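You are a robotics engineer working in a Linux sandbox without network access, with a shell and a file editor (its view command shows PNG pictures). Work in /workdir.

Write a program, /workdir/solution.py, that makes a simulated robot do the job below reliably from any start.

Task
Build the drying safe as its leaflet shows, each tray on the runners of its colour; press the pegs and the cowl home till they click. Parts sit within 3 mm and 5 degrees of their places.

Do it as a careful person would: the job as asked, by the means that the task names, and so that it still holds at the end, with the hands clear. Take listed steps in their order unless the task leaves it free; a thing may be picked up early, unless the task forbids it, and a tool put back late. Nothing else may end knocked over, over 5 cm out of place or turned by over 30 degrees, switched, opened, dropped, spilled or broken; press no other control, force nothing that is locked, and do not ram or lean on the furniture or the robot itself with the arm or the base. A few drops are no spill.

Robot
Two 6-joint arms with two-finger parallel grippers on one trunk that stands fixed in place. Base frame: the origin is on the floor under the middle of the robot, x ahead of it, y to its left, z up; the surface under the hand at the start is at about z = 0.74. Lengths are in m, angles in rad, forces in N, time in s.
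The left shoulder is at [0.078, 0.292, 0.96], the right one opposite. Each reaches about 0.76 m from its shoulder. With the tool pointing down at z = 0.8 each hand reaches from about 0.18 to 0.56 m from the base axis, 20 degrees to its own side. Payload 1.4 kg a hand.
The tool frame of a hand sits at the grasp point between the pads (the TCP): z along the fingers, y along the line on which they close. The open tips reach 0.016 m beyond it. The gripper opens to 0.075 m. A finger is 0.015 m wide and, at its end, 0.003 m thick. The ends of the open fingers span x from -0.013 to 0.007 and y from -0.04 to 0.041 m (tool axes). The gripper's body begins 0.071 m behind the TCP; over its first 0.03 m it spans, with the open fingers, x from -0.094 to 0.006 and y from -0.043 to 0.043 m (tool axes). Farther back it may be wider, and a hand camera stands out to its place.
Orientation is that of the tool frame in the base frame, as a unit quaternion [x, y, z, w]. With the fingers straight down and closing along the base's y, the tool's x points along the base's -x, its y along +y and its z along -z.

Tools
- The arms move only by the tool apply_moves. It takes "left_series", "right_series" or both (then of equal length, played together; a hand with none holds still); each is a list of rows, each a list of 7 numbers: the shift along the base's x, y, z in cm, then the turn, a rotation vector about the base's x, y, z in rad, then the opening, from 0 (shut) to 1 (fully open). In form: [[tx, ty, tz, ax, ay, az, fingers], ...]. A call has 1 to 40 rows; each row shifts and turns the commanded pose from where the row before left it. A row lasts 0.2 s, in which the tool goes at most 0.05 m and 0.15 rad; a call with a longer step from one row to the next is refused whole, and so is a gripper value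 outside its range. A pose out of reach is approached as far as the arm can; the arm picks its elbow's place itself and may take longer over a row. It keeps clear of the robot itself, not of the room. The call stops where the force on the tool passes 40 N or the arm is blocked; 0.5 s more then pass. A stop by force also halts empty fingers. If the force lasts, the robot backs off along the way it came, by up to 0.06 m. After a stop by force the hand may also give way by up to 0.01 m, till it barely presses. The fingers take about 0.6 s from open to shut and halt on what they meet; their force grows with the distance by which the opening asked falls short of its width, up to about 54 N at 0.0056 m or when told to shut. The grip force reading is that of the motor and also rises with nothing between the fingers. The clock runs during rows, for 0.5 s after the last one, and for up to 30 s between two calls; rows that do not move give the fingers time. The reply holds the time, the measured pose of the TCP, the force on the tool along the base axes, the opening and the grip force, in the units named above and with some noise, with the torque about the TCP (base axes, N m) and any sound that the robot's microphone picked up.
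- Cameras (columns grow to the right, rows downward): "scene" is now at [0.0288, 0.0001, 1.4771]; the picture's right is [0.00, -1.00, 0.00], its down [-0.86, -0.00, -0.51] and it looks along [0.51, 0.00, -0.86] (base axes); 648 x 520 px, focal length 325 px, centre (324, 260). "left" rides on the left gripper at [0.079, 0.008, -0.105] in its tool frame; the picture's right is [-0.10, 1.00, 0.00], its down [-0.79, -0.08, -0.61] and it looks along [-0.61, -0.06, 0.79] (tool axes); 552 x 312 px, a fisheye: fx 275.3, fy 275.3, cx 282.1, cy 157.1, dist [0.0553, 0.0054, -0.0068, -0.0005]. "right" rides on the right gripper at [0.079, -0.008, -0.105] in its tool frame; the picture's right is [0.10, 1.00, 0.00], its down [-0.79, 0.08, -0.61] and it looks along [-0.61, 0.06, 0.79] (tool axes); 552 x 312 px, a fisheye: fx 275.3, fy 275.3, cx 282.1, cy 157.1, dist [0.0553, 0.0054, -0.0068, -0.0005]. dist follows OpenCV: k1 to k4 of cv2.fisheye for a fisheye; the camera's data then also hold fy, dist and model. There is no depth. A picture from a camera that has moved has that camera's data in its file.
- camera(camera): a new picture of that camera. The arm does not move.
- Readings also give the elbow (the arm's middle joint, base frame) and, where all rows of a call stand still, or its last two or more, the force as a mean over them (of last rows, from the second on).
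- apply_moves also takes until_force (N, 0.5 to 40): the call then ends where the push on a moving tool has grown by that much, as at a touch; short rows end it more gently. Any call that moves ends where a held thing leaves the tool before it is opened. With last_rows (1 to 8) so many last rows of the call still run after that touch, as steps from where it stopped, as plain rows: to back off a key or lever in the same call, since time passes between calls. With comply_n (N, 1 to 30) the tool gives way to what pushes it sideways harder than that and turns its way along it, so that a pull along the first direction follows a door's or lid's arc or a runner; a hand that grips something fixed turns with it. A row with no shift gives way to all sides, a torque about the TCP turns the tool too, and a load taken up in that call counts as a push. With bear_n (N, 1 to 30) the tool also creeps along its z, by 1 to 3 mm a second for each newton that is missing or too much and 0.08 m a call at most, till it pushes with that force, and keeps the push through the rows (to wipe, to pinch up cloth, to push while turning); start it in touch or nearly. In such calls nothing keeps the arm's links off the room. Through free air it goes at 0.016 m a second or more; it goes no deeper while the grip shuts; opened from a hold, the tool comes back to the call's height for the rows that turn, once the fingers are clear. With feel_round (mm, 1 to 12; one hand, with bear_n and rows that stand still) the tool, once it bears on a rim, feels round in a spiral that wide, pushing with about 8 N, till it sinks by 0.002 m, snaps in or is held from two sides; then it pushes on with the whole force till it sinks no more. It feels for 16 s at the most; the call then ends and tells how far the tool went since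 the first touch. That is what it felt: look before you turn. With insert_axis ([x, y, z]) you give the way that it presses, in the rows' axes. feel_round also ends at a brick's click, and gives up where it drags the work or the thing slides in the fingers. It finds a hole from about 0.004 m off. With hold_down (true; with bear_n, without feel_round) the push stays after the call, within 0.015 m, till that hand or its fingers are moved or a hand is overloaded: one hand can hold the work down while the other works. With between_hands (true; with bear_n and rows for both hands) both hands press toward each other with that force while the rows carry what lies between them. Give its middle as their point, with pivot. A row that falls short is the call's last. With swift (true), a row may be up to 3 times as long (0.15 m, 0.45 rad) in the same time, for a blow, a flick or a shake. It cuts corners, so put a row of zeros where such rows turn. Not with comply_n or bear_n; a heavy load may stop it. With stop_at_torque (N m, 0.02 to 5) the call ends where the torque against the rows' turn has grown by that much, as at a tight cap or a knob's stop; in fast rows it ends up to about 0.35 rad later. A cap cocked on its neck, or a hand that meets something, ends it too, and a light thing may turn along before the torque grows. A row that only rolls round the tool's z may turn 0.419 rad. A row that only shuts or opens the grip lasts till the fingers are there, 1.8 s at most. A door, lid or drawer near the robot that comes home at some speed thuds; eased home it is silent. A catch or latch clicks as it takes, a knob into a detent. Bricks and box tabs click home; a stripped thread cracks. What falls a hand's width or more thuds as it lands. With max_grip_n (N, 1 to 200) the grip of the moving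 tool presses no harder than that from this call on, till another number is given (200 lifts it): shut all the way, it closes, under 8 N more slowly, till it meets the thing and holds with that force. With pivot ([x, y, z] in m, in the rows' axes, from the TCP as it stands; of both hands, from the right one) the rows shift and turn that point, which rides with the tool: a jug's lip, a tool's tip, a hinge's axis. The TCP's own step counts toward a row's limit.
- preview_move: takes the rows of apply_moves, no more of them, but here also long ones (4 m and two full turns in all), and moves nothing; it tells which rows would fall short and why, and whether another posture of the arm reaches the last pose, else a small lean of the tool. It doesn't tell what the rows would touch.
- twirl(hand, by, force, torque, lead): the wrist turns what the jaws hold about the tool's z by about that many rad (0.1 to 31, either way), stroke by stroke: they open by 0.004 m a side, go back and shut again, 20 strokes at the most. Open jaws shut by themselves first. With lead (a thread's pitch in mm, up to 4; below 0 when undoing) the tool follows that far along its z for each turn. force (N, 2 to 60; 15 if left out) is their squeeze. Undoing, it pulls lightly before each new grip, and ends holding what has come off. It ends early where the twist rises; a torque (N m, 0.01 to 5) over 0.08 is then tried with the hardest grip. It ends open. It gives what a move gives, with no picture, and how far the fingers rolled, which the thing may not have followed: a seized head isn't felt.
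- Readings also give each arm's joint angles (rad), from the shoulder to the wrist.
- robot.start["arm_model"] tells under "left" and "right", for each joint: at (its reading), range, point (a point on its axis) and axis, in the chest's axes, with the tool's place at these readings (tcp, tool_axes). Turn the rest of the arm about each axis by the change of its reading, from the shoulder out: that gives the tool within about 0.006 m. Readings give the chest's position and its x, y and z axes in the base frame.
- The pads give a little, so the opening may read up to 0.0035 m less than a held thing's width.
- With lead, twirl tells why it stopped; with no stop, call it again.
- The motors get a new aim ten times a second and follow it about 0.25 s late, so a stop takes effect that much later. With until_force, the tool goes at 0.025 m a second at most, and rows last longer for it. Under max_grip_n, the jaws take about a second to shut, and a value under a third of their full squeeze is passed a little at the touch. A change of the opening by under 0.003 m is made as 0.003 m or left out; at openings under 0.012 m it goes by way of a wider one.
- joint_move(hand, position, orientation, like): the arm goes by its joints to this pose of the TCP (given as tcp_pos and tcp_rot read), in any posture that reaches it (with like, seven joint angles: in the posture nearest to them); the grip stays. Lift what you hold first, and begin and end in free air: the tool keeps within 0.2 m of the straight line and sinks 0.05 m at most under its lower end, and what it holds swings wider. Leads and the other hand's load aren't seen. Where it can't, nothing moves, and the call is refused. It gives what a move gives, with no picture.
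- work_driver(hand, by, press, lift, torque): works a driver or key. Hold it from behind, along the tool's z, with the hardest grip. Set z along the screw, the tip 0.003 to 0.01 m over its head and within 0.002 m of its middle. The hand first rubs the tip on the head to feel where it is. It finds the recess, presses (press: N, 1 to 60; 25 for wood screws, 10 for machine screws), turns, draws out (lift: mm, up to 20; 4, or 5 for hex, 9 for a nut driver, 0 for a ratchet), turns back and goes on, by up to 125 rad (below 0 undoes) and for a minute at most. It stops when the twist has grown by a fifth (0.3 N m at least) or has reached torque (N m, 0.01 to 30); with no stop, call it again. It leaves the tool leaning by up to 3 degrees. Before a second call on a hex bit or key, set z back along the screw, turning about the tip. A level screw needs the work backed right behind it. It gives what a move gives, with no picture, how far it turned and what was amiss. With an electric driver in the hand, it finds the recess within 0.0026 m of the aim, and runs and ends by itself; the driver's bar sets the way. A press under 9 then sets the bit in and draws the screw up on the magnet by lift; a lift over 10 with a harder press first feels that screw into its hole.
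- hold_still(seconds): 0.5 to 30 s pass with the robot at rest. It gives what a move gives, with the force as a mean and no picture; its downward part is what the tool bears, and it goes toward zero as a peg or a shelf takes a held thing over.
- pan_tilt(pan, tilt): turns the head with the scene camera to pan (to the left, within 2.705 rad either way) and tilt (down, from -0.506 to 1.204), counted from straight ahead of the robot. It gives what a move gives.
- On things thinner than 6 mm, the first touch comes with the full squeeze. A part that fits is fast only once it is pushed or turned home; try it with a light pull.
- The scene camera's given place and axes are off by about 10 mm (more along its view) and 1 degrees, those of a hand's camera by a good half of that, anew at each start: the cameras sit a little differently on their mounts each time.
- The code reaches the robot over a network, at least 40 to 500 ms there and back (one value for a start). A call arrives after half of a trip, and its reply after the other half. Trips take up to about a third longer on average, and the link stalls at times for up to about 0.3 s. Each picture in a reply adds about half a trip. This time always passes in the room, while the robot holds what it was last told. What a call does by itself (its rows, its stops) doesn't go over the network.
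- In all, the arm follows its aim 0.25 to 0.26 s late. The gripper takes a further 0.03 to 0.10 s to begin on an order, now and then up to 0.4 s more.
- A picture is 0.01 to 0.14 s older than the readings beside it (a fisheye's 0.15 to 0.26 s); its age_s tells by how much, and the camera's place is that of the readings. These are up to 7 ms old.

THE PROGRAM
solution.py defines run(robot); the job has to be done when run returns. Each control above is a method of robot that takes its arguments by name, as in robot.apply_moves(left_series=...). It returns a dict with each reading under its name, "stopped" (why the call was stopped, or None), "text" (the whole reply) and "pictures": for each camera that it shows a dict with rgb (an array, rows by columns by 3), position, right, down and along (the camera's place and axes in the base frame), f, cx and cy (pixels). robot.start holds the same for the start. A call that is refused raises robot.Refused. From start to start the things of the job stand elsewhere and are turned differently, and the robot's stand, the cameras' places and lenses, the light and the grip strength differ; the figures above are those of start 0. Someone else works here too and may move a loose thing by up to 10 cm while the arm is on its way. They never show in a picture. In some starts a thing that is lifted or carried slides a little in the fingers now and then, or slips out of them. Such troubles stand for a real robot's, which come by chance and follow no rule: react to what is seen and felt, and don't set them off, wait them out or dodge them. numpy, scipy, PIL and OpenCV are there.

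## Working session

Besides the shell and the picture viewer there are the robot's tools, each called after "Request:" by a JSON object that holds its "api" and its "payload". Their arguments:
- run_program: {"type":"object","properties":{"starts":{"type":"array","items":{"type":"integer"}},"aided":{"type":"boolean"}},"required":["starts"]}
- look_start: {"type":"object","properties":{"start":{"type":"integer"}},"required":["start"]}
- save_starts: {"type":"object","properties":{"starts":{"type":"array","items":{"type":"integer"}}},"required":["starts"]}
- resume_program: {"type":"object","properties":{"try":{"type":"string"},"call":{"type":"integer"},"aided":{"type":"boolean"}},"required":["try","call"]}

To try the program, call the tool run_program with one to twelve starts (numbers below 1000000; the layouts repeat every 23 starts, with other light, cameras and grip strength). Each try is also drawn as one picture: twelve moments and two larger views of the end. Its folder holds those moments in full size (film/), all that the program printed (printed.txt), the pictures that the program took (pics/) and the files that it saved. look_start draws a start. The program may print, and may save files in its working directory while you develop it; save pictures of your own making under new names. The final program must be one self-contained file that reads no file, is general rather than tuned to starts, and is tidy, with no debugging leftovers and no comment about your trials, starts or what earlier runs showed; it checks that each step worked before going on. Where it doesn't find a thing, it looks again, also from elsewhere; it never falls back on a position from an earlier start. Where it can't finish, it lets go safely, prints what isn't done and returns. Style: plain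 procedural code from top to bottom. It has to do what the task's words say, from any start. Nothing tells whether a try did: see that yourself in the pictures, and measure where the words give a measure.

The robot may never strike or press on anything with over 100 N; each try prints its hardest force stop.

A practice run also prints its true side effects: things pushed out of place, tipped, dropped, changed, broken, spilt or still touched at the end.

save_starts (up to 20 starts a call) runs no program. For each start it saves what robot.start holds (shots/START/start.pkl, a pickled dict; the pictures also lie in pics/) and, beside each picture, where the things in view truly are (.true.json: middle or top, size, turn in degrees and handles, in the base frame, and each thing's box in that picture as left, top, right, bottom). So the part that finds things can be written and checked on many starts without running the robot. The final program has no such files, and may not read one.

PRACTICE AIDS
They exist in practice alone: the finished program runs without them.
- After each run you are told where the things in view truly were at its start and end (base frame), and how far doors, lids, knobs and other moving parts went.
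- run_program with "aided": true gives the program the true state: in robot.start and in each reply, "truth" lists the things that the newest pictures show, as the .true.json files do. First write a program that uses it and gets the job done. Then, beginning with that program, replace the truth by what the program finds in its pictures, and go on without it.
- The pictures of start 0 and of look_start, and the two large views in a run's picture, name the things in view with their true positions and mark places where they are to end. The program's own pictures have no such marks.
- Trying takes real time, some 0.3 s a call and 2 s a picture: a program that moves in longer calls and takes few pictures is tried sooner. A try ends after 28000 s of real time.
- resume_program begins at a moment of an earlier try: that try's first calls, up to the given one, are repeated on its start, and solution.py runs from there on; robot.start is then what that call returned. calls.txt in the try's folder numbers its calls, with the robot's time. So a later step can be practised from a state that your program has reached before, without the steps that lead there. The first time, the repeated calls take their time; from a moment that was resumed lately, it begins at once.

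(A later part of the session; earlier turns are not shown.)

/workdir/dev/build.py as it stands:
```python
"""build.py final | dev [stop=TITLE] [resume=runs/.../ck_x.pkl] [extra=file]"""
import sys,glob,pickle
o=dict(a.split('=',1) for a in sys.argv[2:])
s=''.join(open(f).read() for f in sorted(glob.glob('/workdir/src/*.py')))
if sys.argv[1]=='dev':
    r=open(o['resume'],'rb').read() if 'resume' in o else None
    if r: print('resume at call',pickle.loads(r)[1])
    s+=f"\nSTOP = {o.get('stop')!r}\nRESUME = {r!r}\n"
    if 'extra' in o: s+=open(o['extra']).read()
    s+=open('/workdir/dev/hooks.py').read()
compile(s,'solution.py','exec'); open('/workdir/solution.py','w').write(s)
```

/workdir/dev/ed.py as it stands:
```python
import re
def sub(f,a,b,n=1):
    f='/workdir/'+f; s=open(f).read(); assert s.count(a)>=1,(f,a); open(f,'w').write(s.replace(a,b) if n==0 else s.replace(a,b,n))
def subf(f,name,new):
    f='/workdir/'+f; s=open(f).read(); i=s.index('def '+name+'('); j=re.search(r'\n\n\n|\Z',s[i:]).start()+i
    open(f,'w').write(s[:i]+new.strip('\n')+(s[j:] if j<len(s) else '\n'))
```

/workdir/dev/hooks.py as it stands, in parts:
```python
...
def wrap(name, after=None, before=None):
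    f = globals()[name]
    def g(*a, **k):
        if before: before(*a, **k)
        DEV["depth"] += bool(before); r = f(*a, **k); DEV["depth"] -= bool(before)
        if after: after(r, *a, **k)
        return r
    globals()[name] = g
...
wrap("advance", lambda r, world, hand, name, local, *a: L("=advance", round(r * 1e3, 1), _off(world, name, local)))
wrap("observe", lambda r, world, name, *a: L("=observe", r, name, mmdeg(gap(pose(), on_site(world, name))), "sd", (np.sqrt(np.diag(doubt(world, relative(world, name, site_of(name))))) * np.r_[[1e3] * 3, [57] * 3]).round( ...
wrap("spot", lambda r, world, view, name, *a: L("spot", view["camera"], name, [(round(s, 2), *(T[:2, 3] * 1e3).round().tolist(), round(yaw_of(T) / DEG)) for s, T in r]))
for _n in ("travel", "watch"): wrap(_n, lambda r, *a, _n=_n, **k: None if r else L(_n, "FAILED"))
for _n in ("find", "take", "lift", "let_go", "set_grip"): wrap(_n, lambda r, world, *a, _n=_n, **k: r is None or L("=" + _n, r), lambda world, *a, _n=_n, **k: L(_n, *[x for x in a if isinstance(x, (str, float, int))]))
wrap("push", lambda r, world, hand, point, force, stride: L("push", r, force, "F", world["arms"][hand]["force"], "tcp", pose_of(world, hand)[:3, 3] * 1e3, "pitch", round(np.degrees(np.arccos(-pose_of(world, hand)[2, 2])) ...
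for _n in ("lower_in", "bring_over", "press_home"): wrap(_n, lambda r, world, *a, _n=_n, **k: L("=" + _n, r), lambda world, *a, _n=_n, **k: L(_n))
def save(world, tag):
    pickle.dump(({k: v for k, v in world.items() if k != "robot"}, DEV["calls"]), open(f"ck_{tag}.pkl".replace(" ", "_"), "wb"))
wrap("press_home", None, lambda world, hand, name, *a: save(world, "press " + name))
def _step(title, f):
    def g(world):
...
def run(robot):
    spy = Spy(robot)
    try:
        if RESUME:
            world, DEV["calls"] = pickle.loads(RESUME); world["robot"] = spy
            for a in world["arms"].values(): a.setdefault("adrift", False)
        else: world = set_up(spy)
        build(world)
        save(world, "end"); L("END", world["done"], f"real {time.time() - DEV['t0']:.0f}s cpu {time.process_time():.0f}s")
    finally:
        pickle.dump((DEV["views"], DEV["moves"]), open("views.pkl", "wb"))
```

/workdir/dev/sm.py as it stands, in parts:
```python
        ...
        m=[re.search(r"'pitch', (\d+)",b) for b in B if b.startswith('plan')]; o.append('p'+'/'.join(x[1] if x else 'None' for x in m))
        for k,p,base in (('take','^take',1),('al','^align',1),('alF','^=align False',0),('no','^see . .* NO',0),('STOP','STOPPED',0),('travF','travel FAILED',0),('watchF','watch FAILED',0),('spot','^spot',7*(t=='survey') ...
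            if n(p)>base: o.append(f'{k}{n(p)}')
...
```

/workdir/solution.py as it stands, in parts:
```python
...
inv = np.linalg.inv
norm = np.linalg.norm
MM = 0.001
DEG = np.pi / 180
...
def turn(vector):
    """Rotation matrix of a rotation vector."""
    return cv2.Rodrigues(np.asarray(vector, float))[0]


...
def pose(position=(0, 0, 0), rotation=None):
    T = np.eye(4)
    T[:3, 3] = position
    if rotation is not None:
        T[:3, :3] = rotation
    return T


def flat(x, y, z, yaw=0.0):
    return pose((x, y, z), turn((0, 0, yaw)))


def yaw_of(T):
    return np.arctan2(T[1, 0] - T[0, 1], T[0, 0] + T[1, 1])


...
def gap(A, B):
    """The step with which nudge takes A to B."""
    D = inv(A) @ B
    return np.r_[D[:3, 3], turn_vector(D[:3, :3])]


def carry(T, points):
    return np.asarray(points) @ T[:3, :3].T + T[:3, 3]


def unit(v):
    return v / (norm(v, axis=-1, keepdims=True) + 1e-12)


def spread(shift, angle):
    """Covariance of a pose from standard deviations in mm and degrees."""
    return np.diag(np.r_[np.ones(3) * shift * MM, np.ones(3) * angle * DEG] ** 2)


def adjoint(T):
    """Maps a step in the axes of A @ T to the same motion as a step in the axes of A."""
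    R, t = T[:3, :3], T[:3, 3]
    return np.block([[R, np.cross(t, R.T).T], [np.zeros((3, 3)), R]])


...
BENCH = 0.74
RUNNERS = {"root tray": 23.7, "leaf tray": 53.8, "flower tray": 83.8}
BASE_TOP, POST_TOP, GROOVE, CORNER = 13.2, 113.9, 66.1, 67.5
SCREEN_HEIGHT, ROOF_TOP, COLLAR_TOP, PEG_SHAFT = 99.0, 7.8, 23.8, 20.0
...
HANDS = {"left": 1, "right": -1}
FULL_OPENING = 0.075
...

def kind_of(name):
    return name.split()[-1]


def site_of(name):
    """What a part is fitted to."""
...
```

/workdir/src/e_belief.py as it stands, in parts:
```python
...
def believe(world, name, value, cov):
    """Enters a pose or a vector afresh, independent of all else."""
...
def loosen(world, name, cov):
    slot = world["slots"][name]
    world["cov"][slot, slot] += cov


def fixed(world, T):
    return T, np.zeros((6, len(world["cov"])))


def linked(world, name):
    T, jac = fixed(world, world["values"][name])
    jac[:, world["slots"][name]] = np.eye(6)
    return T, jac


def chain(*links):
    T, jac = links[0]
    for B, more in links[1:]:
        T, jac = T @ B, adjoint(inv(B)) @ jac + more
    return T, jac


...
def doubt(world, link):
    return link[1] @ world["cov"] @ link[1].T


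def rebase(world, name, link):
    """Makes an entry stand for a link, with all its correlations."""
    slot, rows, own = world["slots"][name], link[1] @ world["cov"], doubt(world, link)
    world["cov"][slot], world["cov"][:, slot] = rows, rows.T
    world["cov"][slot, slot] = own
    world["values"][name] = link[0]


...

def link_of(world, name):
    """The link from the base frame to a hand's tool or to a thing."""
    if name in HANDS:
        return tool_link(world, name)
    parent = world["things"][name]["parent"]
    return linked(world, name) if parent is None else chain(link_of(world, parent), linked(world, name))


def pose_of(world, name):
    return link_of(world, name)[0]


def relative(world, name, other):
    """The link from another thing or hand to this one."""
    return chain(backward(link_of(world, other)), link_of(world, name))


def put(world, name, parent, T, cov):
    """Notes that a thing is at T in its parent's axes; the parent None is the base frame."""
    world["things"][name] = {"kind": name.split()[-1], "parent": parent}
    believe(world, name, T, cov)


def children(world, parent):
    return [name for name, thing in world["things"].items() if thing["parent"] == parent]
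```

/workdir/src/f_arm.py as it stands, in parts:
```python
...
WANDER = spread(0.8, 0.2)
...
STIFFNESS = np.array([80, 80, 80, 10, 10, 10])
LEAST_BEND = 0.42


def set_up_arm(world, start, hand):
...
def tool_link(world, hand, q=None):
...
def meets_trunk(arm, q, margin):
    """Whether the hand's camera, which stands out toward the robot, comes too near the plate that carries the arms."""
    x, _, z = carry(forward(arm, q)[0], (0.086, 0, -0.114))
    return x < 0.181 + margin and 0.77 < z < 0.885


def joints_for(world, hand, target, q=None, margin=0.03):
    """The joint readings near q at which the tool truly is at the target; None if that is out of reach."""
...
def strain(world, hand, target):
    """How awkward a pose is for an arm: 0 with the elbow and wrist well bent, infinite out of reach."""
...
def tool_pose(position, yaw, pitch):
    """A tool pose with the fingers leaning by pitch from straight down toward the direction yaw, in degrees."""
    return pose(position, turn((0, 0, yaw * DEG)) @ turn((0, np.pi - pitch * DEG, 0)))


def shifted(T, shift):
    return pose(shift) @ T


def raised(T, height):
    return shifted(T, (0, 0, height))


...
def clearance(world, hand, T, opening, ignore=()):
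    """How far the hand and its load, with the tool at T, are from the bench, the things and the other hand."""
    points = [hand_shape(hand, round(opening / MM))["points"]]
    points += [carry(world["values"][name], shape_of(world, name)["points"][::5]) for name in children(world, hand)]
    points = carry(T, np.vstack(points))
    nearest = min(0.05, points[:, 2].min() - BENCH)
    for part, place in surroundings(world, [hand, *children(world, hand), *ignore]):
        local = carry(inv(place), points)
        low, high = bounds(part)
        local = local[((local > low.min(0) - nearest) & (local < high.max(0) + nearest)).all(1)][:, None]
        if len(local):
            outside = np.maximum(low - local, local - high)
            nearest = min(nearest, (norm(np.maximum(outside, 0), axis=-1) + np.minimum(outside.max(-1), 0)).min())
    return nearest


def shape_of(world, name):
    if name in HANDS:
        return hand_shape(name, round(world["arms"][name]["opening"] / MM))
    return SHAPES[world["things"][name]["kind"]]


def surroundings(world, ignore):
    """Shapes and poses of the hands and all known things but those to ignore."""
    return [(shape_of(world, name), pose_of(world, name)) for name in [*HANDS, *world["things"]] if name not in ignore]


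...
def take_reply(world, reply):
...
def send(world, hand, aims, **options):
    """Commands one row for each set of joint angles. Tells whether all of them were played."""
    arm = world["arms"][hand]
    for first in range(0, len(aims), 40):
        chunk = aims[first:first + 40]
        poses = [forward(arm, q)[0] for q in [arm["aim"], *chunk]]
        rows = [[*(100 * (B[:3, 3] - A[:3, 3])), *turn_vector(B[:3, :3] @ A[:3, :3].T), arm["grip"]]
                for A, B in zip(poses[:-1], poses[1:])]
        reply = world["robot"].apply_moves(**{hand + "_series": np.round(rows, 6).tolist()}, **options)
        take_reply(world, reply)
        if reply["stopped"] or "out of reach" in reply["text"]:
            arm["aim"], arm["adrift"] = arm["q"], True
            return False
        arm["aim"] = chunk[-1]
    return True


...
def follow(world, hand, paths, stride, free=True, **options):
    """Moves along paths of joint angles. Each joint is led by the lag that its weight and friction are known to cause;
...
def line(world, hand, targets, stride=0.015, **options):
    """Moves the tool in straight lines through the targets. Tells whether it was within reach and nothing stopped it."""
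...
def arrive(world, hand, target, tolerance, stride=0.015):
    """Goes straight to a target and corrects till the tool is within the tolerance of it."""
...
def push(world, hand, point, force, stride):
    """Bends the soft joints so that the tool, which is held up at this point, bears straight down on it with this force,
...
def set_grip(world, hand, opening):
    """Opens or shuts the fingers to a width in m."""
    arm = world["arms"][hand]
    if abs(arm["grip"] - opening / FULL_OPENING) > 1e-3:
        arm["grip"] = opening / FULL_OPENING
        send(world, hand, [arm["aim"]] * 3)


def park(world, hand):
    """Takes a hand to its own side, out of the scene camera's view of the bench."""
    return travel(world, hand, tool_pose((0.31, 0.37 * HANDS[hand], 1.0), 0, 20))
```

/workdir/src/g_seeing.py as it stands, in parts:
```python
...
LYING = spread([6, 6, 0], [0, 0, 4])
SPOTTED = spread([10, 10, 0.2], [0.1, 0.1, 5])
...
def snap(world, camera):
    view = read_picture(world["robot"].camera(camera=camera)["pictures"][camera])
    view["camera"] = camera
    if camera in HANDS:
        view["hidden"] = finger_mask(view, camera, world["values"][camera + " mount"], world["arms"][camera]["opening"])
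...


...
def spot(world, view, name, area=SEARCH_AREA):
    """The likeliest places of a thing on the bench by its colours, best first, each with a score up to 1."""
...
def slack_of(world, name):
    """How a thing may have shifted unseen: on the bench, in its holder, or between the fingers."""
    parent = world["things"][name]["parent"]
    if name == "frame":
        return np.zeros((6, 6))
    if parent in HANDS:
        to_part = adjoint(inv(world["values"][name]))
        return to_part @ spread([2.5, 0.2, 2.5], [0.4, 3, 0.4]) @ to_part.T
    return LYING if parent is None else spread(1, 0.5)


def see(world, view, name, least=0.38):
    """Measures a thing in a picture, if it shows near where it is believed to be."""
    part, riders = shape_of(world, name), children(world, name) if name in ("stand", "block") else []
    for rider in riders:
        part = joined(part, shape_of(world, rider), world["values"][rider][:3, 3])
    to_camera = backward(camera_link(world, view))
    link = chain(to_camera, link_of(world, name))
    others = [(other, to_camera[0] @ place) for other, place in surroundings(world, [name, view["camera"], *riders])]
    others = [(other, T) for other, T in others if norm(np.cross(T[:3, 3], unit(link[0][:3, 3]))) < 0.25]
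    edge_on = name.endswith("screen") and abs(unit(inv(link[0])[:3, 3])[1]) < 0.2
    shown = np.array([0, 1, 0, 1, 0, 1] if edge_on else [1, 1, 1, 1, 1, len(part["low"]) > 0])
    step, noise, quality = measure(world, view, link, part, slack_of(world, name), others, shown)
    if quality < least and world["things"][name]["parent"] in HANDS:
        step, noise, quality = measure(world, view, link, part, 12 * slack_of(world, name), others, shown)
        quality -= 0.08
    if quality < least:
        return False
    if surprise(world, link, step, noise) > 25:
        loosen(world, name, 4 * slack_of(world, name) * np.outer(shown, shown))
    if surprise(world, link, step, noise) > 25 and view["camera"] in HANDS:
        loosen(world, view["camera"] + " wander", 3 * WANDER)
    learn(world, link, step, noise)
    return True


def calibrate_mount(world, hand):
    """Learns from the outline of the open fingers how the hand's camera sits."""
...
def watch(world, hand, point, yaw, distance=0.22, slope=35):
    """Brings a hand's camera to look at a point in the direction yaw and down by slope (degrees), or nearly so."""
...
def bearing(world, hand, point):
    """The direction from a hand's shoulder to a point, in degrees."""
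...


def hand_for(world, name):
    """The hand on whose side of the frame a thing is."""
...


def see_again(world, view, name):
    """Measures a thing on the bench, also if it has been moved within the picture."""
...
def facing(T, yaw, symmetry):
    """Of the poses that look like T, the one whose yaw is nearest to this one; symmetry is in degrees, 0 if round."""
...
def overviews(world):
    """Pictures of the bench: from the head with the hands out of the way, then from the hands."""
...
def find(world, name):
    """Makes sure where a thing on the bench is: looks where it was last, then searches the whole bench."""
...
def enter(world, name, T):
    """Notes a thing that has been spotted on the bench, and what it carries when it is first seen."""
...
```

View /workdir/out/a.png

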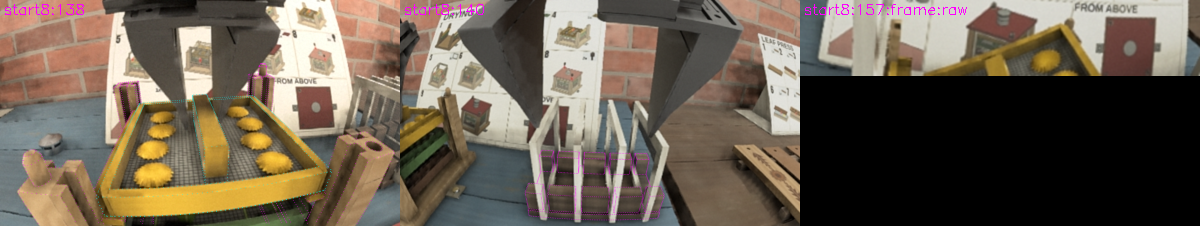

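```bash
cd /workdir; cp -r src out/src_v2
cd dev; python - <<'EOF'
from ed import *
F='src/f_arm.py'; H='src/h_job.py'; E='src/e_belief.py'
sub(E,'''    """The link from the base frame to a hand's tool or to a thing."""
    if name in HANDS:
        return tool_link(world, name)
    parent = world["things"][name]["parent"]
    return linked(world, name) if parent is None else chain(link_of(world, parent), linked(world, name))
''','''    """The link from the base frame to a hand's tool or to a thing; None stands for the base frame itself."""
    if name is None:
        return fixed(world, pose())
    if name in HANDS:
        return tool_link(world, name)
    return chain(link_of(world, holder_of(world, name)), linked(world, name))
''')
sub(E,'''def link_of(''','''def holder_of(world, name):
    """The hand or thing that carries a thing; None if it lies on the bench."""
    return world["things"].get(name, {}).get("parent")


def link_of(''')
sub(E,'''    world["things"][name] = {"kind": name.split()[-1], "parent": parent}
''','''    world["things"].setdefault(name, {})["parent"] = parent
''')
sub(E,'''def holder_of(''','''def kind_of(name):
    return name.split()[-1]


def holder_of(''')
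sub(F,'SHAPES[world["things"][name]["kind"]]','SHAPES[kind_of(name)]')
sub(F,'''    points = carry(T, np.vstack(points))
    nearest = min(0.05, points[:, 2].min() - BENCH)
    for part, place in surroundings(world, [hand, *children(world, hand), *ignore]):
''','''    points = carry(T, np.vstack(points))
    return min(points[:, 2].min() - BENCH, distance_to_things(world, points, [hand, *children(world, hand), *ignore]))


def distance_to_things(world, points, ignore):
    """How far points are from the nearest hand or thing, up to 0.05 m; below 0 if one lies inside."""
    nearest = 0.05
    for part, place in surroundings(world, ignore):
''')
sub(F,'''        reply = world["robot"].apply_moves(**{hand + "_series": np.round(rows, 6).tolist()}, **options)
''','''        try:
            reply = world["robot"].apply_moves(**{hand + "_series": np.round(rows, 6).tolist()}, **options)
        except world["robot"].Refused:
            return False
''')
subf(F,'travel','''
def room_at(world, hand, q):
    return clearance(world, hand, tool_link(world, hand, q)[0], world["arms"][hand]["opening"])


def way_up(world, hand, q, height):
    """Joint angles with which the tool rises from q toward a height, step by step: straight up while the arm reaches,
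    else also drawing back along the fingers or toward the shoulder, where that brings it no nearer to anything."""
    T, path = tool_link(world, hand, q)[0], [q]
    back, inward = -unit(T[:3, 2] * (1, 1, 0)), unit((world["arms"][hand]["points"][0] - T[:3, 3]) * (1, 1, 0))
    while T[2, 3] < height - RISE / 2:
        for aside in (0 * back, 0.6 * back, 1.2 * back, inward, 2.5 * inward):
            higher = shifted(T, RISE * (aside + (0, 0, 1)))
            q = joints_for(world, hand, higher, path[-1], margin=0.02)
            if q is not None and (not aside.any() or room_at(world, hand, q) > min(room_at(world, hand, path[-1]), 0.01) - MM):
                break
        else:
            break
        T = higher
        path.append(q)
    return np.array(path)


def rise(world, hand, by, stride=0.015, **options):
    """Lifts the hand. Tells whether it got that high."""
    path = way_up(world, hand, world["arms"][hand]["q"], pose_of(world, hand)[2, 3] + by)
    return len(path) > 1 and follow(world, hand, [path], stride, **options) and len(path) > by / RISE


def room_across(world, hand, start, end, floor):
    """The least clearance on the direct way between two sets of joint angles; it gives up once below the floor."""
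    length, share, room = np.abs(end - start) @ LEVERS + 1e-6, 0, np.inf
    while room > floor:
        q = start + min(share, 1) * (end - start)
        here = -1 if share and meets_trunk(world["arms"][hand], q, 0) else room_at(world, hand, q)
        room = min(room, here)
        if share >= 1:
            break
        share += max(here, 0.004) / length
    return room


def travel(world, hand, target):
    """Takes the hand up, across and down to a target, no higher than it needs to keep clear of things."""
    goal = joints_for(world, hand, target)
    if goal is None:
        return False
    heights = pose_of(world, hand)[2, 3], target[2, 3]
    ups = [way_up(world, hand, q, CEILING) for q in (world["arms"][hand]["q"], goal)]
    best, paths = 0.001, None
    for height in np.arange(min(heights), max(CEILING, *heights) + RISE, 2 * RISE):
        up, down = (path[:1 + max(0, round((height - z) / RISE))] for path, z in zip(ups, heights))
        room = room_across(world, hand, up[-1], down[-1], best)
        if room > best:
            across = np.linspace(up[-1], down[-1], int(np.abs(down[-1] - up[-1]).max() / 0.06) + 2)
            best, paths = room + MM, [path for path in (up, across, down[::-1]) if len(path) > 1]
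        if room > 0.018:
            break
    return paths is not None and follow(world, hand, paths, 0.03 if children(world, hand) else 0.042)
''')
sub(F,'''LEAST_BEND = 0.42
''','''LEVERS = np.array([0.6, 0.6, 0.45, 0.27, 0.2, 0.12])
LEAST_BEND = 0.42
RISE, CEILING = 0.012, 1.07
''')
subf(F,'park','''
def park(world, hand):
    """Takes a hand to its own side, out of the scene camera's view of the bench."""
    place = tool_pose((0.31, 0.37 * HANDS[hand], 1.0), 0, 20)
    return norm(gap(pose_of(world, hand), place)[:3]) < 0.025 or travel(world, hand, place)
''')
G='src/g_seeing.py'
sub(G,'''    parent = world["things"][name]["parent"]
    if name == "frame":
        return np.zeros((6, 6))
    if parent in HANDS:
        to_part = adjoint(inv(world["values"][name]))
        return to_part @ spread([2.5, 0.2, 2.5], [0.4, 3, 0.4]) @ to_part.T
    return LYING if parent is None else spread(1, 0.5)''','''    holder = holder_of(world, name)
    if name == "frame":
        return np.zeros((6, 6))
    if holder in HANDS:
        to_part = adjoint(inv(world["values"][name]))
        return to_part @ spread([2.5, 0.2, 2.5], [0.4, 3, 0.4]) @ to_part.T
    return LYING if holder is None else spread(1, 0.5)''')
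sub(G,'world["things"][name]["parent"] in HANDS','holder_of(world, name) in HANDS')
EOF
cat > ../src/h_job.py <<'EOF'


# ---------------------------------------------------------------- picking parts up and setting them down
#
# A part's errand names its site (what it is to be fitted to), its seat there, and where it was taken from.

# For each kind of part: the TCP's places on it (mm), the hand's yaws and pitches (degrees), all in order of preference,
# the width that the fingers meet and the width to which they open (mm).
GRIPS = {
    "tray": {"points": [(-8, 0, 25), (8, 0, 25), (-25, 0, 25), (22, 0, 25)], "yaws": [0], "pitches": [32, 40, 25, 48, 56, 15],
             "width": 12, "open": 28},
    "screen": {"points": [(-8, 0, 96), (0, 0, 96), (-20, 0, 96)], "yaws": [0], "pitches": [35, 43, 51, 60, 70, 75, 79, 83],
               "width": 6, "open": 22},
    "roof": {"points": [(-7, 0, 27.5)], "yaws": [15, 30, 0, 45, -15], "pitches": [30, 38, 22, 46, 12], "width": 36, "open": 62},
    "peg": {"points": [(-9, 0, 38.5)], "yaws": [0, 20, -20, 40, -40], "pitches": [42, 48, 35, 55], "width": 16, "open": 34},
    "cowl": {"points": [(-6, 0, 25)], "yaws": [0, 20, -20, 40, -40], "pitches": [42, 48, 35, 52, 60], "width": 42, "open": 64},
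}
SYMMETRY = {"tray": 180, "screen": 180, "roof": 90, "peg": 0, "cowl": 0}


def other(hand):
    return "left" if hand == "right" else "right"


def site_of(world, name):
    return world["errands"][name]["site"]


def on_site(world, name):
    return relative(world, name, site_of(world, name))[0]


def tool_for(world, name, local):
    """Where the tool has to be for the part in it to have this pose on its site."""
    return pose_of(world, site_of(world, name)) @ local @ inv(world["values"][name])


def observe(world, name, cameras):
    """Measures a part and its site in the same pictures. Tells whether the part showed."""
    seen = False
    for camera in cameras:
        view = snap(world, camera)
        if site_of(world, name):
            see(world, view, site_of(world, name), least=0.35)
        seen |= see(world, view, name, least=0.35)
    return seen


def plan_grip(world, hand, name, places):
    """The tool's pose in a part's axes with which a hand can take the part and bring it to these places, and the turn
    that a round part then has there. None if there is no such pose."""
    kind = kind_of(name)
    grips, T = GRIPS[kind], pose_of(world, name)
    if holder_of(world, name) == "frame" or kind == "roof":
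        wish = yaw_of(places[0])
    else:
        wish = bearing(world, hand, T[:3, 3]) * DEG
    rebase(world, name, chain(linked(world, name), fixed(world, inv(T) @ facing(T, wish, SYMMETRY[kind]))))
    options = sorted((i + j + 1.5 * k, pitch, yaw, point) for i, pitch in enumerate(grips["pitches"])
                     for j, yaw in enumerate(grips["yaws"]) for k, point in enumerate(grips["points"]))
    least, plan = np.inf, None
    for cost, pitch, yaw, point in options:
        if cost >= least:
            break
        grip = flat(0, 0, 0, yaw * DEG) @ tool_pose(np.array(point) * MM, 0, pitch)
        spin = flat(0, 0, 0, 0 if SYMMETRY[kind] else (0.6 * bearing(world, hand, places[0][:3, 3]) - yaw) * DEG - yaw_of(places[0]))
        take = pose_of(world, name) @ grip
        cost += 12 * max(strain(world, hand, T) for T in [take, raised(take, 0.05), *(place @ spin @ grip for place in places)])
        if cost < least:
            room = clearance(world, hand, take, grips["open"] * MM, [name, holder_of(world, name)])
            cost += max(0, 6 - room / MM)
            if cost < least and room > -2 * MM:
                least, plan = cost, (grip, spin)
    return plan


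def holds(world, hand, name):
    width = GRIPS[kind_of(name)]["width"] * MM
    return max(width - 7 * MM, width / 2) < world["arms"][hand]["opening"] < width + 2.5 * MM


def is_placed(world, name):
    """Whether a part has been let go in the safe."""
    return holder_of(world, name) in ("frame", "roof")


def sight(world, hand, name):
    """Measures a part that waits to be picked up, together with its holder."""
    if is_placed(world, name):
        return observe(world, name, [hand])
    return see_again(world, snap(world, hand), holder_of(world, name) or name)


def take(world, hand, name, grip):
    """Closes in on a part, looking before every step, and grips it. Tells whether the hand then has it."""
    park(world, other(hand))
    set_grip(world, hand, GRIPS[kind_of(name)]["open"] * MM)
    target = pose_of(world, name) @ grip
    if not travel(world, hand, raised(target, 0.045)):
        return False
    for height, allowed in ((0.022, 0.02), (0, 0.004), (None, 0.003)):
        if not sight(world, hand, name):
            break
        planned, target = target, pose_of(world, name) @ grip
        off = gap(planned, target)
        if norm(off[:3]) + 0.04 * norm(off[3:]) > allowed:
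            break
        if not arrive(world, hand, raised(target, height or 0), 2.5 * MM if height else 1.3 * MM):
            break
        if height is None and grasp(world, hand, name):
            return True
    rise(world, hand, 0.036)
    return False


def grasp(world, hand, name):
    """Shuts the fingers on a part and lifts it, unless it is in the safe."""
    kind, placed = kind_of(name), is_placed(world, name)
    set_grip(world, hand, 0)
    if not holds(world, hand, name):
        set_grip(world, hand, GRIPS[kind]["open"] * MM)
        return False
    held = inv(pose_of(world, hand)) @ pose_of(world, name)
    held = shifted(held, (0, -carry(held, (0, 0, GRIPS[kind]["points"][0][2] * MM))[1], 0))
    to_part = adjoint(inv(held))
    if not placed:
        world["errands"][name]["origin"] = holder_of(world, name), world["values"][name]
    put(world, name, hand, held, to_part @ spread([1.2, 0.5, 1.2], [1, 1.5, 1]) @ to_part.T)
    loosen(world, hand + " wander", WANDER)
    if not placed:
        rise(world, hand, 0.036, 0.008, free=False)
    if holds(world, hand, name):
        see(world, snap(world, hand), name, least=0.3)
    return True


def let_go(world, hand, name, seat):
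    """Opens the fingers a little and takes them up and away from a part that now rests on its site."""
    set_grip(world, hand, (GRIPS[kind_of(name)]["width"] + 7) * MM)
    put(world, name, site_of(world, name), seat, spread([4, 1, 2] if kind_of(name) == "tray" else [1, 1, 4], 0.8))
    rise(world, hand, 0.036)


def set_down(world, hand, name, holder, place):
    """Lowers a held part till it touches down in its holder or on the bench, and lets go."""
    errand = world["errands"][name]
    site, errand["site"] = errand["site"], holder
    if travel(world, hand, tool_for(world, name, raised(place, 0.036))):
        align(world, hand, name, raised(place, 0.03), [hand])
    else:
        errand["site"], T = None, pose_of(world, name)
        place = flat(*T[:2, 3], BENCH, yaw_of(T))
    line(world, hand, [tool_for(world, name, raised(place, -0.002))], 0.005, free=False, until_force=8)
    let_go(world, hand, name, place)
    errand["site"] = site


def move_aside(world, hand, name):
    """Moves a part from a place where no grip suits its fitting to a free one within easy reach."""
    T, points = pose_of(world, name), shape_of(world, name)["points"][::3]
    places = [flat(x, HANDS[hand] * y, BENCH) for x in np.arange(0.39, 0.54, 0.02) for y in np.arange(0.05, 0.38, 0.02)]
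    for place in sorted(places, key=lambda place: norm(place[:2, 3] - T[:2, 3])):
        if distance_to_things(world, carry(place, points), [name, *HANDS]) > 0.015:
            plan = plan_grip(world, hand, name, [place])
            if plan and take(world, hand, name, plan[0]) and holds(world, hand, name):
                set_down(world, hand, name, None, place @ plan[1])
            return


def pick(world, name, entry):
    """Picks a part up in a grip with which it can be brought by way of its entry to its seat."""
    errand = world["errands"][name]
    for _ in range(5):
        if not is_placed(world, name) and not find(world, holder_of(world, name) or name):
            return False
        site, near = pose_of(world, errand["site"]), hand_for(world, name)
        seat = errand["seat"]
        for hand in (near, other(near)):
            plan = plan_grip(world, hand, name, [site @ seat, site @ raised(seat, 0.02), site @ seat @ entry])
            if plan:
                if take(world, hand, name, plan[0]):
                    errand["seat"] = seat @ plan[1]
                break
        else:
            if holder_of(world, name) is None:
                move_aside(world, near, name)
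        if holder_of(world, name) in HANDS:
            return True
    return False


def lose(world, hand, name):
    """Notes where a part that has slipped out will have fallen: back into its holder, into the safe or onto the bench."""
    errand, T = world["errands"][name], pose_of(world, name)
    set_grip(world, hand, GRIPS[kind_of(name)]["open"] * MM)
    put(world, name, None, flat(*T[:2, 3], BENCH, yaw_of(T)), SPOTTED)
    for holder, place in (errand["origin"], (errand["site"], errand["seat"])):
        off = (inv(pose_of(world, holder) @ place) @ T)[:2, 3]
        if holder and (np.abs(off) < (0.05 if kind_of(name) == "tray" else 0.005, 0.005)).all():
            put(world, name, holder, place @ flat(*off * (kind_of(name) == "tray"), 0), spread([2, 1, 2], 1))
    rise(world, hand, 0.036)


# ---------------------------------------------------------------- fitting parts

# For each kind of part: points on it (mm), each with how near to its aim it has to be along the part's x, y and z.
GAUGES = {
    "tray": [((58, 54, 0), (3, 0.6, 1.5)), ((58, -54, 0), (3, 0.6, 1.5)), ((-58, 0, 0), (3, 1.2, 3))],
    "screen": [((59, 0, 0), (0.7, 0.35, 2.5)), ((-59, 0, 0), (0.7, 0.35, 2.5)), ((0, 0, 99), (1.5, 1.5, 3))],
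    "roof": [((-67, 67, 0), (0.8, 0.8, 2.5)), ((67, -67, 0), (0.8, 0.8, 2.5)), ((67, 67, 0), (1.2, 1.2, 2.5))],
    "peg": [((0, 0, 0), (0.6, 0.6, 2)), ((0, 0, 36), (1.2, 1.2, 2))],
    "cowl": [((0, 0, 0), (0.4, 0.4, 2)), ((0, 0, 30), (0.9, 0.9, 2))],
}
# For each kind of part that goes in from above: how deep (m), and from how far to its side the other hand looks on (degrees).
DEPTHS = {"screen": (POST_TOP - BASE_TOP) * MM, "roof": 0.0105, "peg": PEG_SHAFT * MM, "cowl": 0.0102}
WATCH_ANGLES = {"tray": 30, "screen": 45, "roof": 65, "peg": 68, "cowl": 65}
HOVER = 0.018
# A tray's pose in the axes of its seat as it enters the runners, nose down a little.
TRAY_ENTRY = pose((-79 * MM, 0, 3.5 * MM), turn((0, 2.5 * DEG, 0))) @ flat(-58 * MM, 0, 0)
# Shifts of the aim (mm) for the tries at lowering a part in.
DITHER = [(0, 0), (0, 0), (0.4, 0.4), (-0.4, -0.4), (0.4, -0.4), (-0.4, 0.4)]
# Forces (N) of the tries at pressing a part home, and how far the arm's aim goes in a row for each.
PRESSES = [(12, 0.03), (16, 0.03), (20, 0.03), (24, 0.035), (27, 0.035), (33, 0.09), (38, 0.12), (44, 0.14), (50, 0.14)]


def misfit(world, name, local):
    """How far a part is from a pose on its site, as a multiple of what is allowed."""
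    off = inv(local) @ on_site(world, name)
    return max((np.abs(carry(off, np.array(point) * MM) - np.array(point) * MM) / MM / allowed).max()
               for point, allowed in GAUGES[kind_of(name)])


def align(world, hand, name, local, cameras):
    """Brings a held part to a pose on its site by looking and correcting in turn."""
    for _ in range(4):
        for _ in range(3):
            if misfit(world, name, local) < 0.9 or not holds(world, hand, name):
                break
            line(world, hand, [tool_for(world, name, local)], 0.008)
        if not holds(world, hand, name):
            return False
        seen = observe(world, name, cameras)
        if seen and misfit(world, name, local) < 1.2:
            return True
    return seen and misfit(world, name, local) < 4


def advance(world, hand, name, local, stride):
    """Moves a held part straight to a pose on its site. Returns by how much it stayed behind."""
    if not holds(world, hand, name):
        return np.inf
    way = unit(local[:3, 3] - on_site(world, name)[:3, 3])
    line(world, hand, [tool_for(world, name, local)], stride, free=False)
    return (local[:3, 3] - on_site(world, name)[:3, 3]) @ way if holds(world, hand, name) else np.inf


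def slide_in(world, hand, name, attempt):
    """Slides a held tray from the front onto its runners."""
    seat = world["errands"][name]["seat"]
    entry = seat @ TRAY_ENTRY
    before = shifted(entry, (-0.02, 0, 0.004))
    if not draw_out(world, hand, name) or not travel(world, hand, tool_for(world, name, raised(before, 0.02))):
        return False
    if not observe(world, name, [hand]) or not line(world, hand, [tool_for(world, name, before)]):
        return False
    if not observe(world, name, [hand]) or not align(world, hand, name, entry, [hand]):
        return False
    for x, stride in ((0.012, 0.004), (0.035, 0.006)):
        if advance(world, hand, name, shifted(entry, (x, 0, 0)), stride) > stride:
            return False
    for x in (-0.06, -0.015, -0.004):
        observe(world, name, [hand])
        if advance(world, hand, name, shifted(seat, (x, 0, 1.5 * MM)), 0.008) > 0.008:
            return False
    observe(world, name, [hand])
    return advance(world, hand, name, seat, 0.004) < 0.004


def draw_out(world, hand, name):
    """Draws a held tray that is partly in the frame back out of it."""
    seat, now = world["errands"][name]["seat"], on_site(world, name)
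    if abs(now[1, 3]) > 0.02 or now[0, 3] < (seat @ TRAY_ENTRY)[0, 3] - 0.012:
        return True
    way = [raised(now, 1.5 * MM), shifted(seat @ TRAY_ENTRY, (-0.02, 0, 0))]
    return line(world, hand, [tool_for(world, name, local) for local in way], 0.008, free=False)


def look_on(world, hand, name, local, attempt):
    """Has a free hand's camera look at a part near a pose on its site, from another side at each attempt."""
    set_grip(world, hand, FULL_OPENING)
    point = (pose_of(world, site_of(world, name)) @ local)[:3, 3]
    for aside in np.roll((0, -30, 25), -attempt):
        if watch(world, hand, point, -HANDS[hand] * (WATCH_ANGLES[kind_of(name)] + aside), 0.25, 22) and observe(world, name, [hand]):
            return True
    return False


def lower_in(world, hand, name, attempt):
    """Lowers a held part gently past the rim above its seat while the other hand's camera looks on; where it lands on
    the rim, it is lifted and lined up anew."""
    rim, cameras = raised(world["errands"][name]["seat"], DEPTHS[kind_of(name)]), [other(hand), hand]
    park(world, other(hand))
    if not travel(world, hand, tool_for(world, name, raised(rim, HOVER))) or not holds(world, hand, name):
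        return False
    if not look_on(world, other(hand), name, rim, attempt):
        return False
    observe(world, name, [hand])
    for x, y in DITHER:
        aim = rim @ flat(x * MM, y * MM, 0)
        if align(world, hand, name, raised(aim, 0.004), cameras):
            if advance(world, hand, name, raised(aim, -0.006), 0.002) > 0.002:
                advance(world, hand, name, raised(aim, -0.009), 0.002)
            if observe(world, name, cameras) and (inv(rim) @ on_site(world, name))[2, 3] < -0.0035:
                return holds(world, hand, name)
        if not holds(world, hand, name):
            break
    return False


def drop_in(world, hand, name, attempt):
    """Lowers a held screen into its grooves or the roof over its dowels."""
    seat = world["errands"][name]["seat"]
    if not lower_in(world, hand, name, attempt):
        return False
    line(world, other(hand), [pose_of(world, other(hand)) @ pose((0, 0, -0.06))], 0.03)
    if kind_of(name) == "roof":
        return advance(world, hand, name, raised(seat, -0.002), 0.002) < 0.006
    # With the hand nearly level the fingers would meet a dowel, so the screen slides the last bit by itself.
    last = 0.022 if pose_of(world, hand)[2, 2] > -np.cos(55 * DEG) else 0.003
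    return all(advance(world, hand, name, raised(seat, height), 0.008) < 0.008 for height in (0.05, last))


def press_in(world, hand, name, attempt):
    """Sets a held peg or the cowl in and presses it straight down, harder each time, till it clicks."""
    clicks = world["clicks"]
    if not lower_in(world, hand, name, attempt):
        return False
    park(world, other(hand))
    advance(world, hand, name, world["errands"][name]["seat"], 0.004)
    for force, stride in PRESSES:
        if world["clicks"] > clicks or not holds(world, hand, name):
            break
        push(world, hand, carry(pose_of(world, name), (0, 0, 0.02)), force, stride)
    world["errands"][name]["fast"] = world["clicks"] > clicks
    return True


def is_seated(world, hand, name):
    """Looks whether a part rests on its seat; before it says no, it looks again from elsewhere."""
    errand, kind = world["errands"][name], kind_of(name)
    for attempt in range(3):
        if attempt == 0:
            seen = observe(world, name, [other(hand)] if kind in ("screen", "roof") else [hand])
        else:
            park(world, hand)
            seen = look_on(world, other(hand), name, raised(errand["seat"], 0.07 if kind == "screen" else 0.02), attempt)
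        link = relative(world, name, errand["site"])
        off = np.abs(gap(errand["seat"], link[0])) * [1, 1, 1, 1, 1, SYMMETRY[kind] > 0]
        if seen and norm(off[:3]) < 2.6 * MM and norm(off[3:]) < 3 * DEG and np.diag(doubt(world, link))[:3].max() < (2 * MM) ** 2:
            return errand["fast"]
    return False


def install(world, name, site, seat, insert):
    """Picks a part up, fits it and checks it; begins anew where it slips out, will not go in or sits amiss."""
    kind = kind_of(name)
    errand = world["errands"][name] = {"site": site, "seat": seat, "fast": insert is not press_in}
    entry = TRAY_ENTRY if kind == "tray" else flat(0, 0, DEPTHS[kind] + HOVER)
    for attempt in range(6):
        if holder_of(world, name) not in HANDS and not pick(world, name, entry):
            return False
        hand = holder_of(world, name)
        if holds(world, hand, name) and insert(world, hand, name, attempt):
            let_go(world, hand, name, errand["seat"])
        elif not holds(world, hand, name):
            lose(world, hand, name)
        if is_placed(world, name) and is_seated(world, hand, name):
            return True
    return False


# ---------------------------------------------------------------- the job

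def set_up(robot):
    world = {"robot": robot, "slots": {}, "values": {}, "cov": np.zeros((0, 0)), "arms": {}, "things": {}, "errands": {},
             "clicks": 0, "done": []}
    for hand in HANDS:
        set_up_arm(world, robot.start, hand)
    believe(world, "scene", pose(), spread([8, 8, 15], 0.8))
    take_reply(world, robot.pan_tilt(pan=0.0, tilt=0.98))
    return world


def survey(world):
    """Finds the frame, notes where the parts lie, and calibrates both arms and their cameras on the frame."""
    for view in overviews(world):
        places = spot(world, view, "frame")
        if places and places[0][0] > 0.55:
            break
    else:
        return False
    put(world, "frame", None, places[0][1], SPOTTED)
    see(world, view, "frame", least=0.3)
    for name in ("roof", "flower tray", "leaf tray", "root tray", "stand", "block", "cowl"):
        for score, T in spot(world, view, name)[:1]:
            if score > 0.5:
                enter(world, name, T)
    for hand in HANDS:
        point, good = carry(pose_of(world, "frame"), (0, 0, 0.05)), 0
        calibrate_mount(world, hand)
        for yaw, distance, slope in ((25, 0.33, 40), (0, 0.27, 25), (55, 0.27, 30), (15, 0.28, 45), (40, 0.36, 25)):
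            if good < 3 and watch(world, hand, point, -HANDS[hand] * yaw, distance, slope):
                calibrate_mount(world, hand)
                good += see(world, snap(world, hand), "frame")
        park(world, hand)
        if good == 0:
            return False
    return True


def fit_tray(world, name):
    return install(world, name, "frame", flat(0, 0, RUNNERS[name] * MM), slide_in)


def fit_screen(world, side):
    if "stand" not in world["things"] and not find(world, "stand"):
        return False
    x, y, yaw = {"left": (0, 1, 0), "right": (0, -1, 0), "back": (1, 0, 90), "front": (-1, 0, 90)}[side]
    row = sorted(children(world, "stand"), key=lambda screen: -pose_of(world, screen)[1, 3])
    # The back screen needs the hand nearly level, so its neighbours in the stand are taken first.
    name = row[1 if side == "right" else 0]
    return install(world, name, "frame", flat(x * GROOVE * MM, y * GROOVE * MM, BASE_TOP * MM, yaw * DEG), drop_in)


def fit_roof(world):
    return install(world, "roof", "frame", flat(0, 0, POST_TOP * MM), drop_in)


def fit_peg(world, side):
    if "block" not in world["things"] and not find(world, "block"):
        return False
    name = min(children(world, "block"), key=lambda peg: pose_of(world, peg)[0, 3])
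    return install(world, name, "roof", flat(side * CORNER * MM, side * CORNER * MM, (ROOF_TOP - PEG_SHAFT) * MM), press_in)


def fit_cowl(world):
    return install(world, "cowl", "roof", flat(0, 0, COLLAR_TOP * MM), press_in)


STEPS = [("survey", survey), *[(name, functools.partial(fit_tray, name=name)) for name in RUNNERS],
         *[(side + " screen", functools.partial(fit_screen, side=side)) for side in ("left", "right", "back", "front")],
         ("roof", fit_roof), ("back peg", functools.partial(fit_peg, side=1)), ("front peg", functools.partial(fit_peg, side=-1)),
         ("cowl", fit_cowl)]


def clear_hands(world):
    """Puts back what a hand still holds and takes both hands out of the way."""
    for hand in HANDS:
        for name in children(world, hand):
            park(world, other(hand))
            if kind_of(name) == "tray":
                draw_out(world, hand, name)
            set_down(world, hand, name, *world["errands"][name]["origin"])
    for hand in [*HANDS, *HANDS]:
        park(world, hand)


def build(world):
    for title, step in STEPS[len(world["done"]):]:
        if not step(world):
            break
        world["done"].append(title)
    clear_hands(world)
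    left = [title for title, _ in STEPS[len(world["done"]):]]
    print("Not done: " + ", ".join(left) if left else "The drying safe is built.")


def run(robot):
    build(set_up(robot))
EOF
python - <<'EOF'
from ed import *
K='dev/hooks.py'
sub(K,'''("find", "take", "lift", "let_go", "set_grip")''','''("find", "take", "grasp", "let_go", "set_grip", "lose", "set_down", "move_aside", "is_seated")''')
sub(K,'''("lower_in", "bring_over", "press_home")''','''("lower_in", "slide_in")''')
sub(K,'''wrap("press_home", None, lambda world, hand, name, *a: save(world, "press " + name))\n''','')
sub(K,'relative(world, name, site_of(name))','relative(world, name, site_of(world, name))')
sub(K,'''for _n in ("travel", "watch")''','''for _n in ("travel", "watch", "rise", "line")''')
sub(K,'''            for a in world["arms"].values(): a.setdefault("adrift", False)''','''            world.setdefault("errands", {})''')
sub('dev/sm.py',"('watchF','watch FAILED',0)","('watchF','watch FAILED',0),('riseF','rise FAILED',0),('lineF','line FAILED',0),('lose','^lose',0),('aside','^move_aside',0),('ins','^(lower_in|slide_in)',1),('unseated','^=is_seated False',0),('REFUSED','REFUSED',0)")
EOF
cd ..; python dev/build.py dev; python -m pyflakes solution.py 2>&1 | head
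```

```text
python3.13: No module named pyflakes
```

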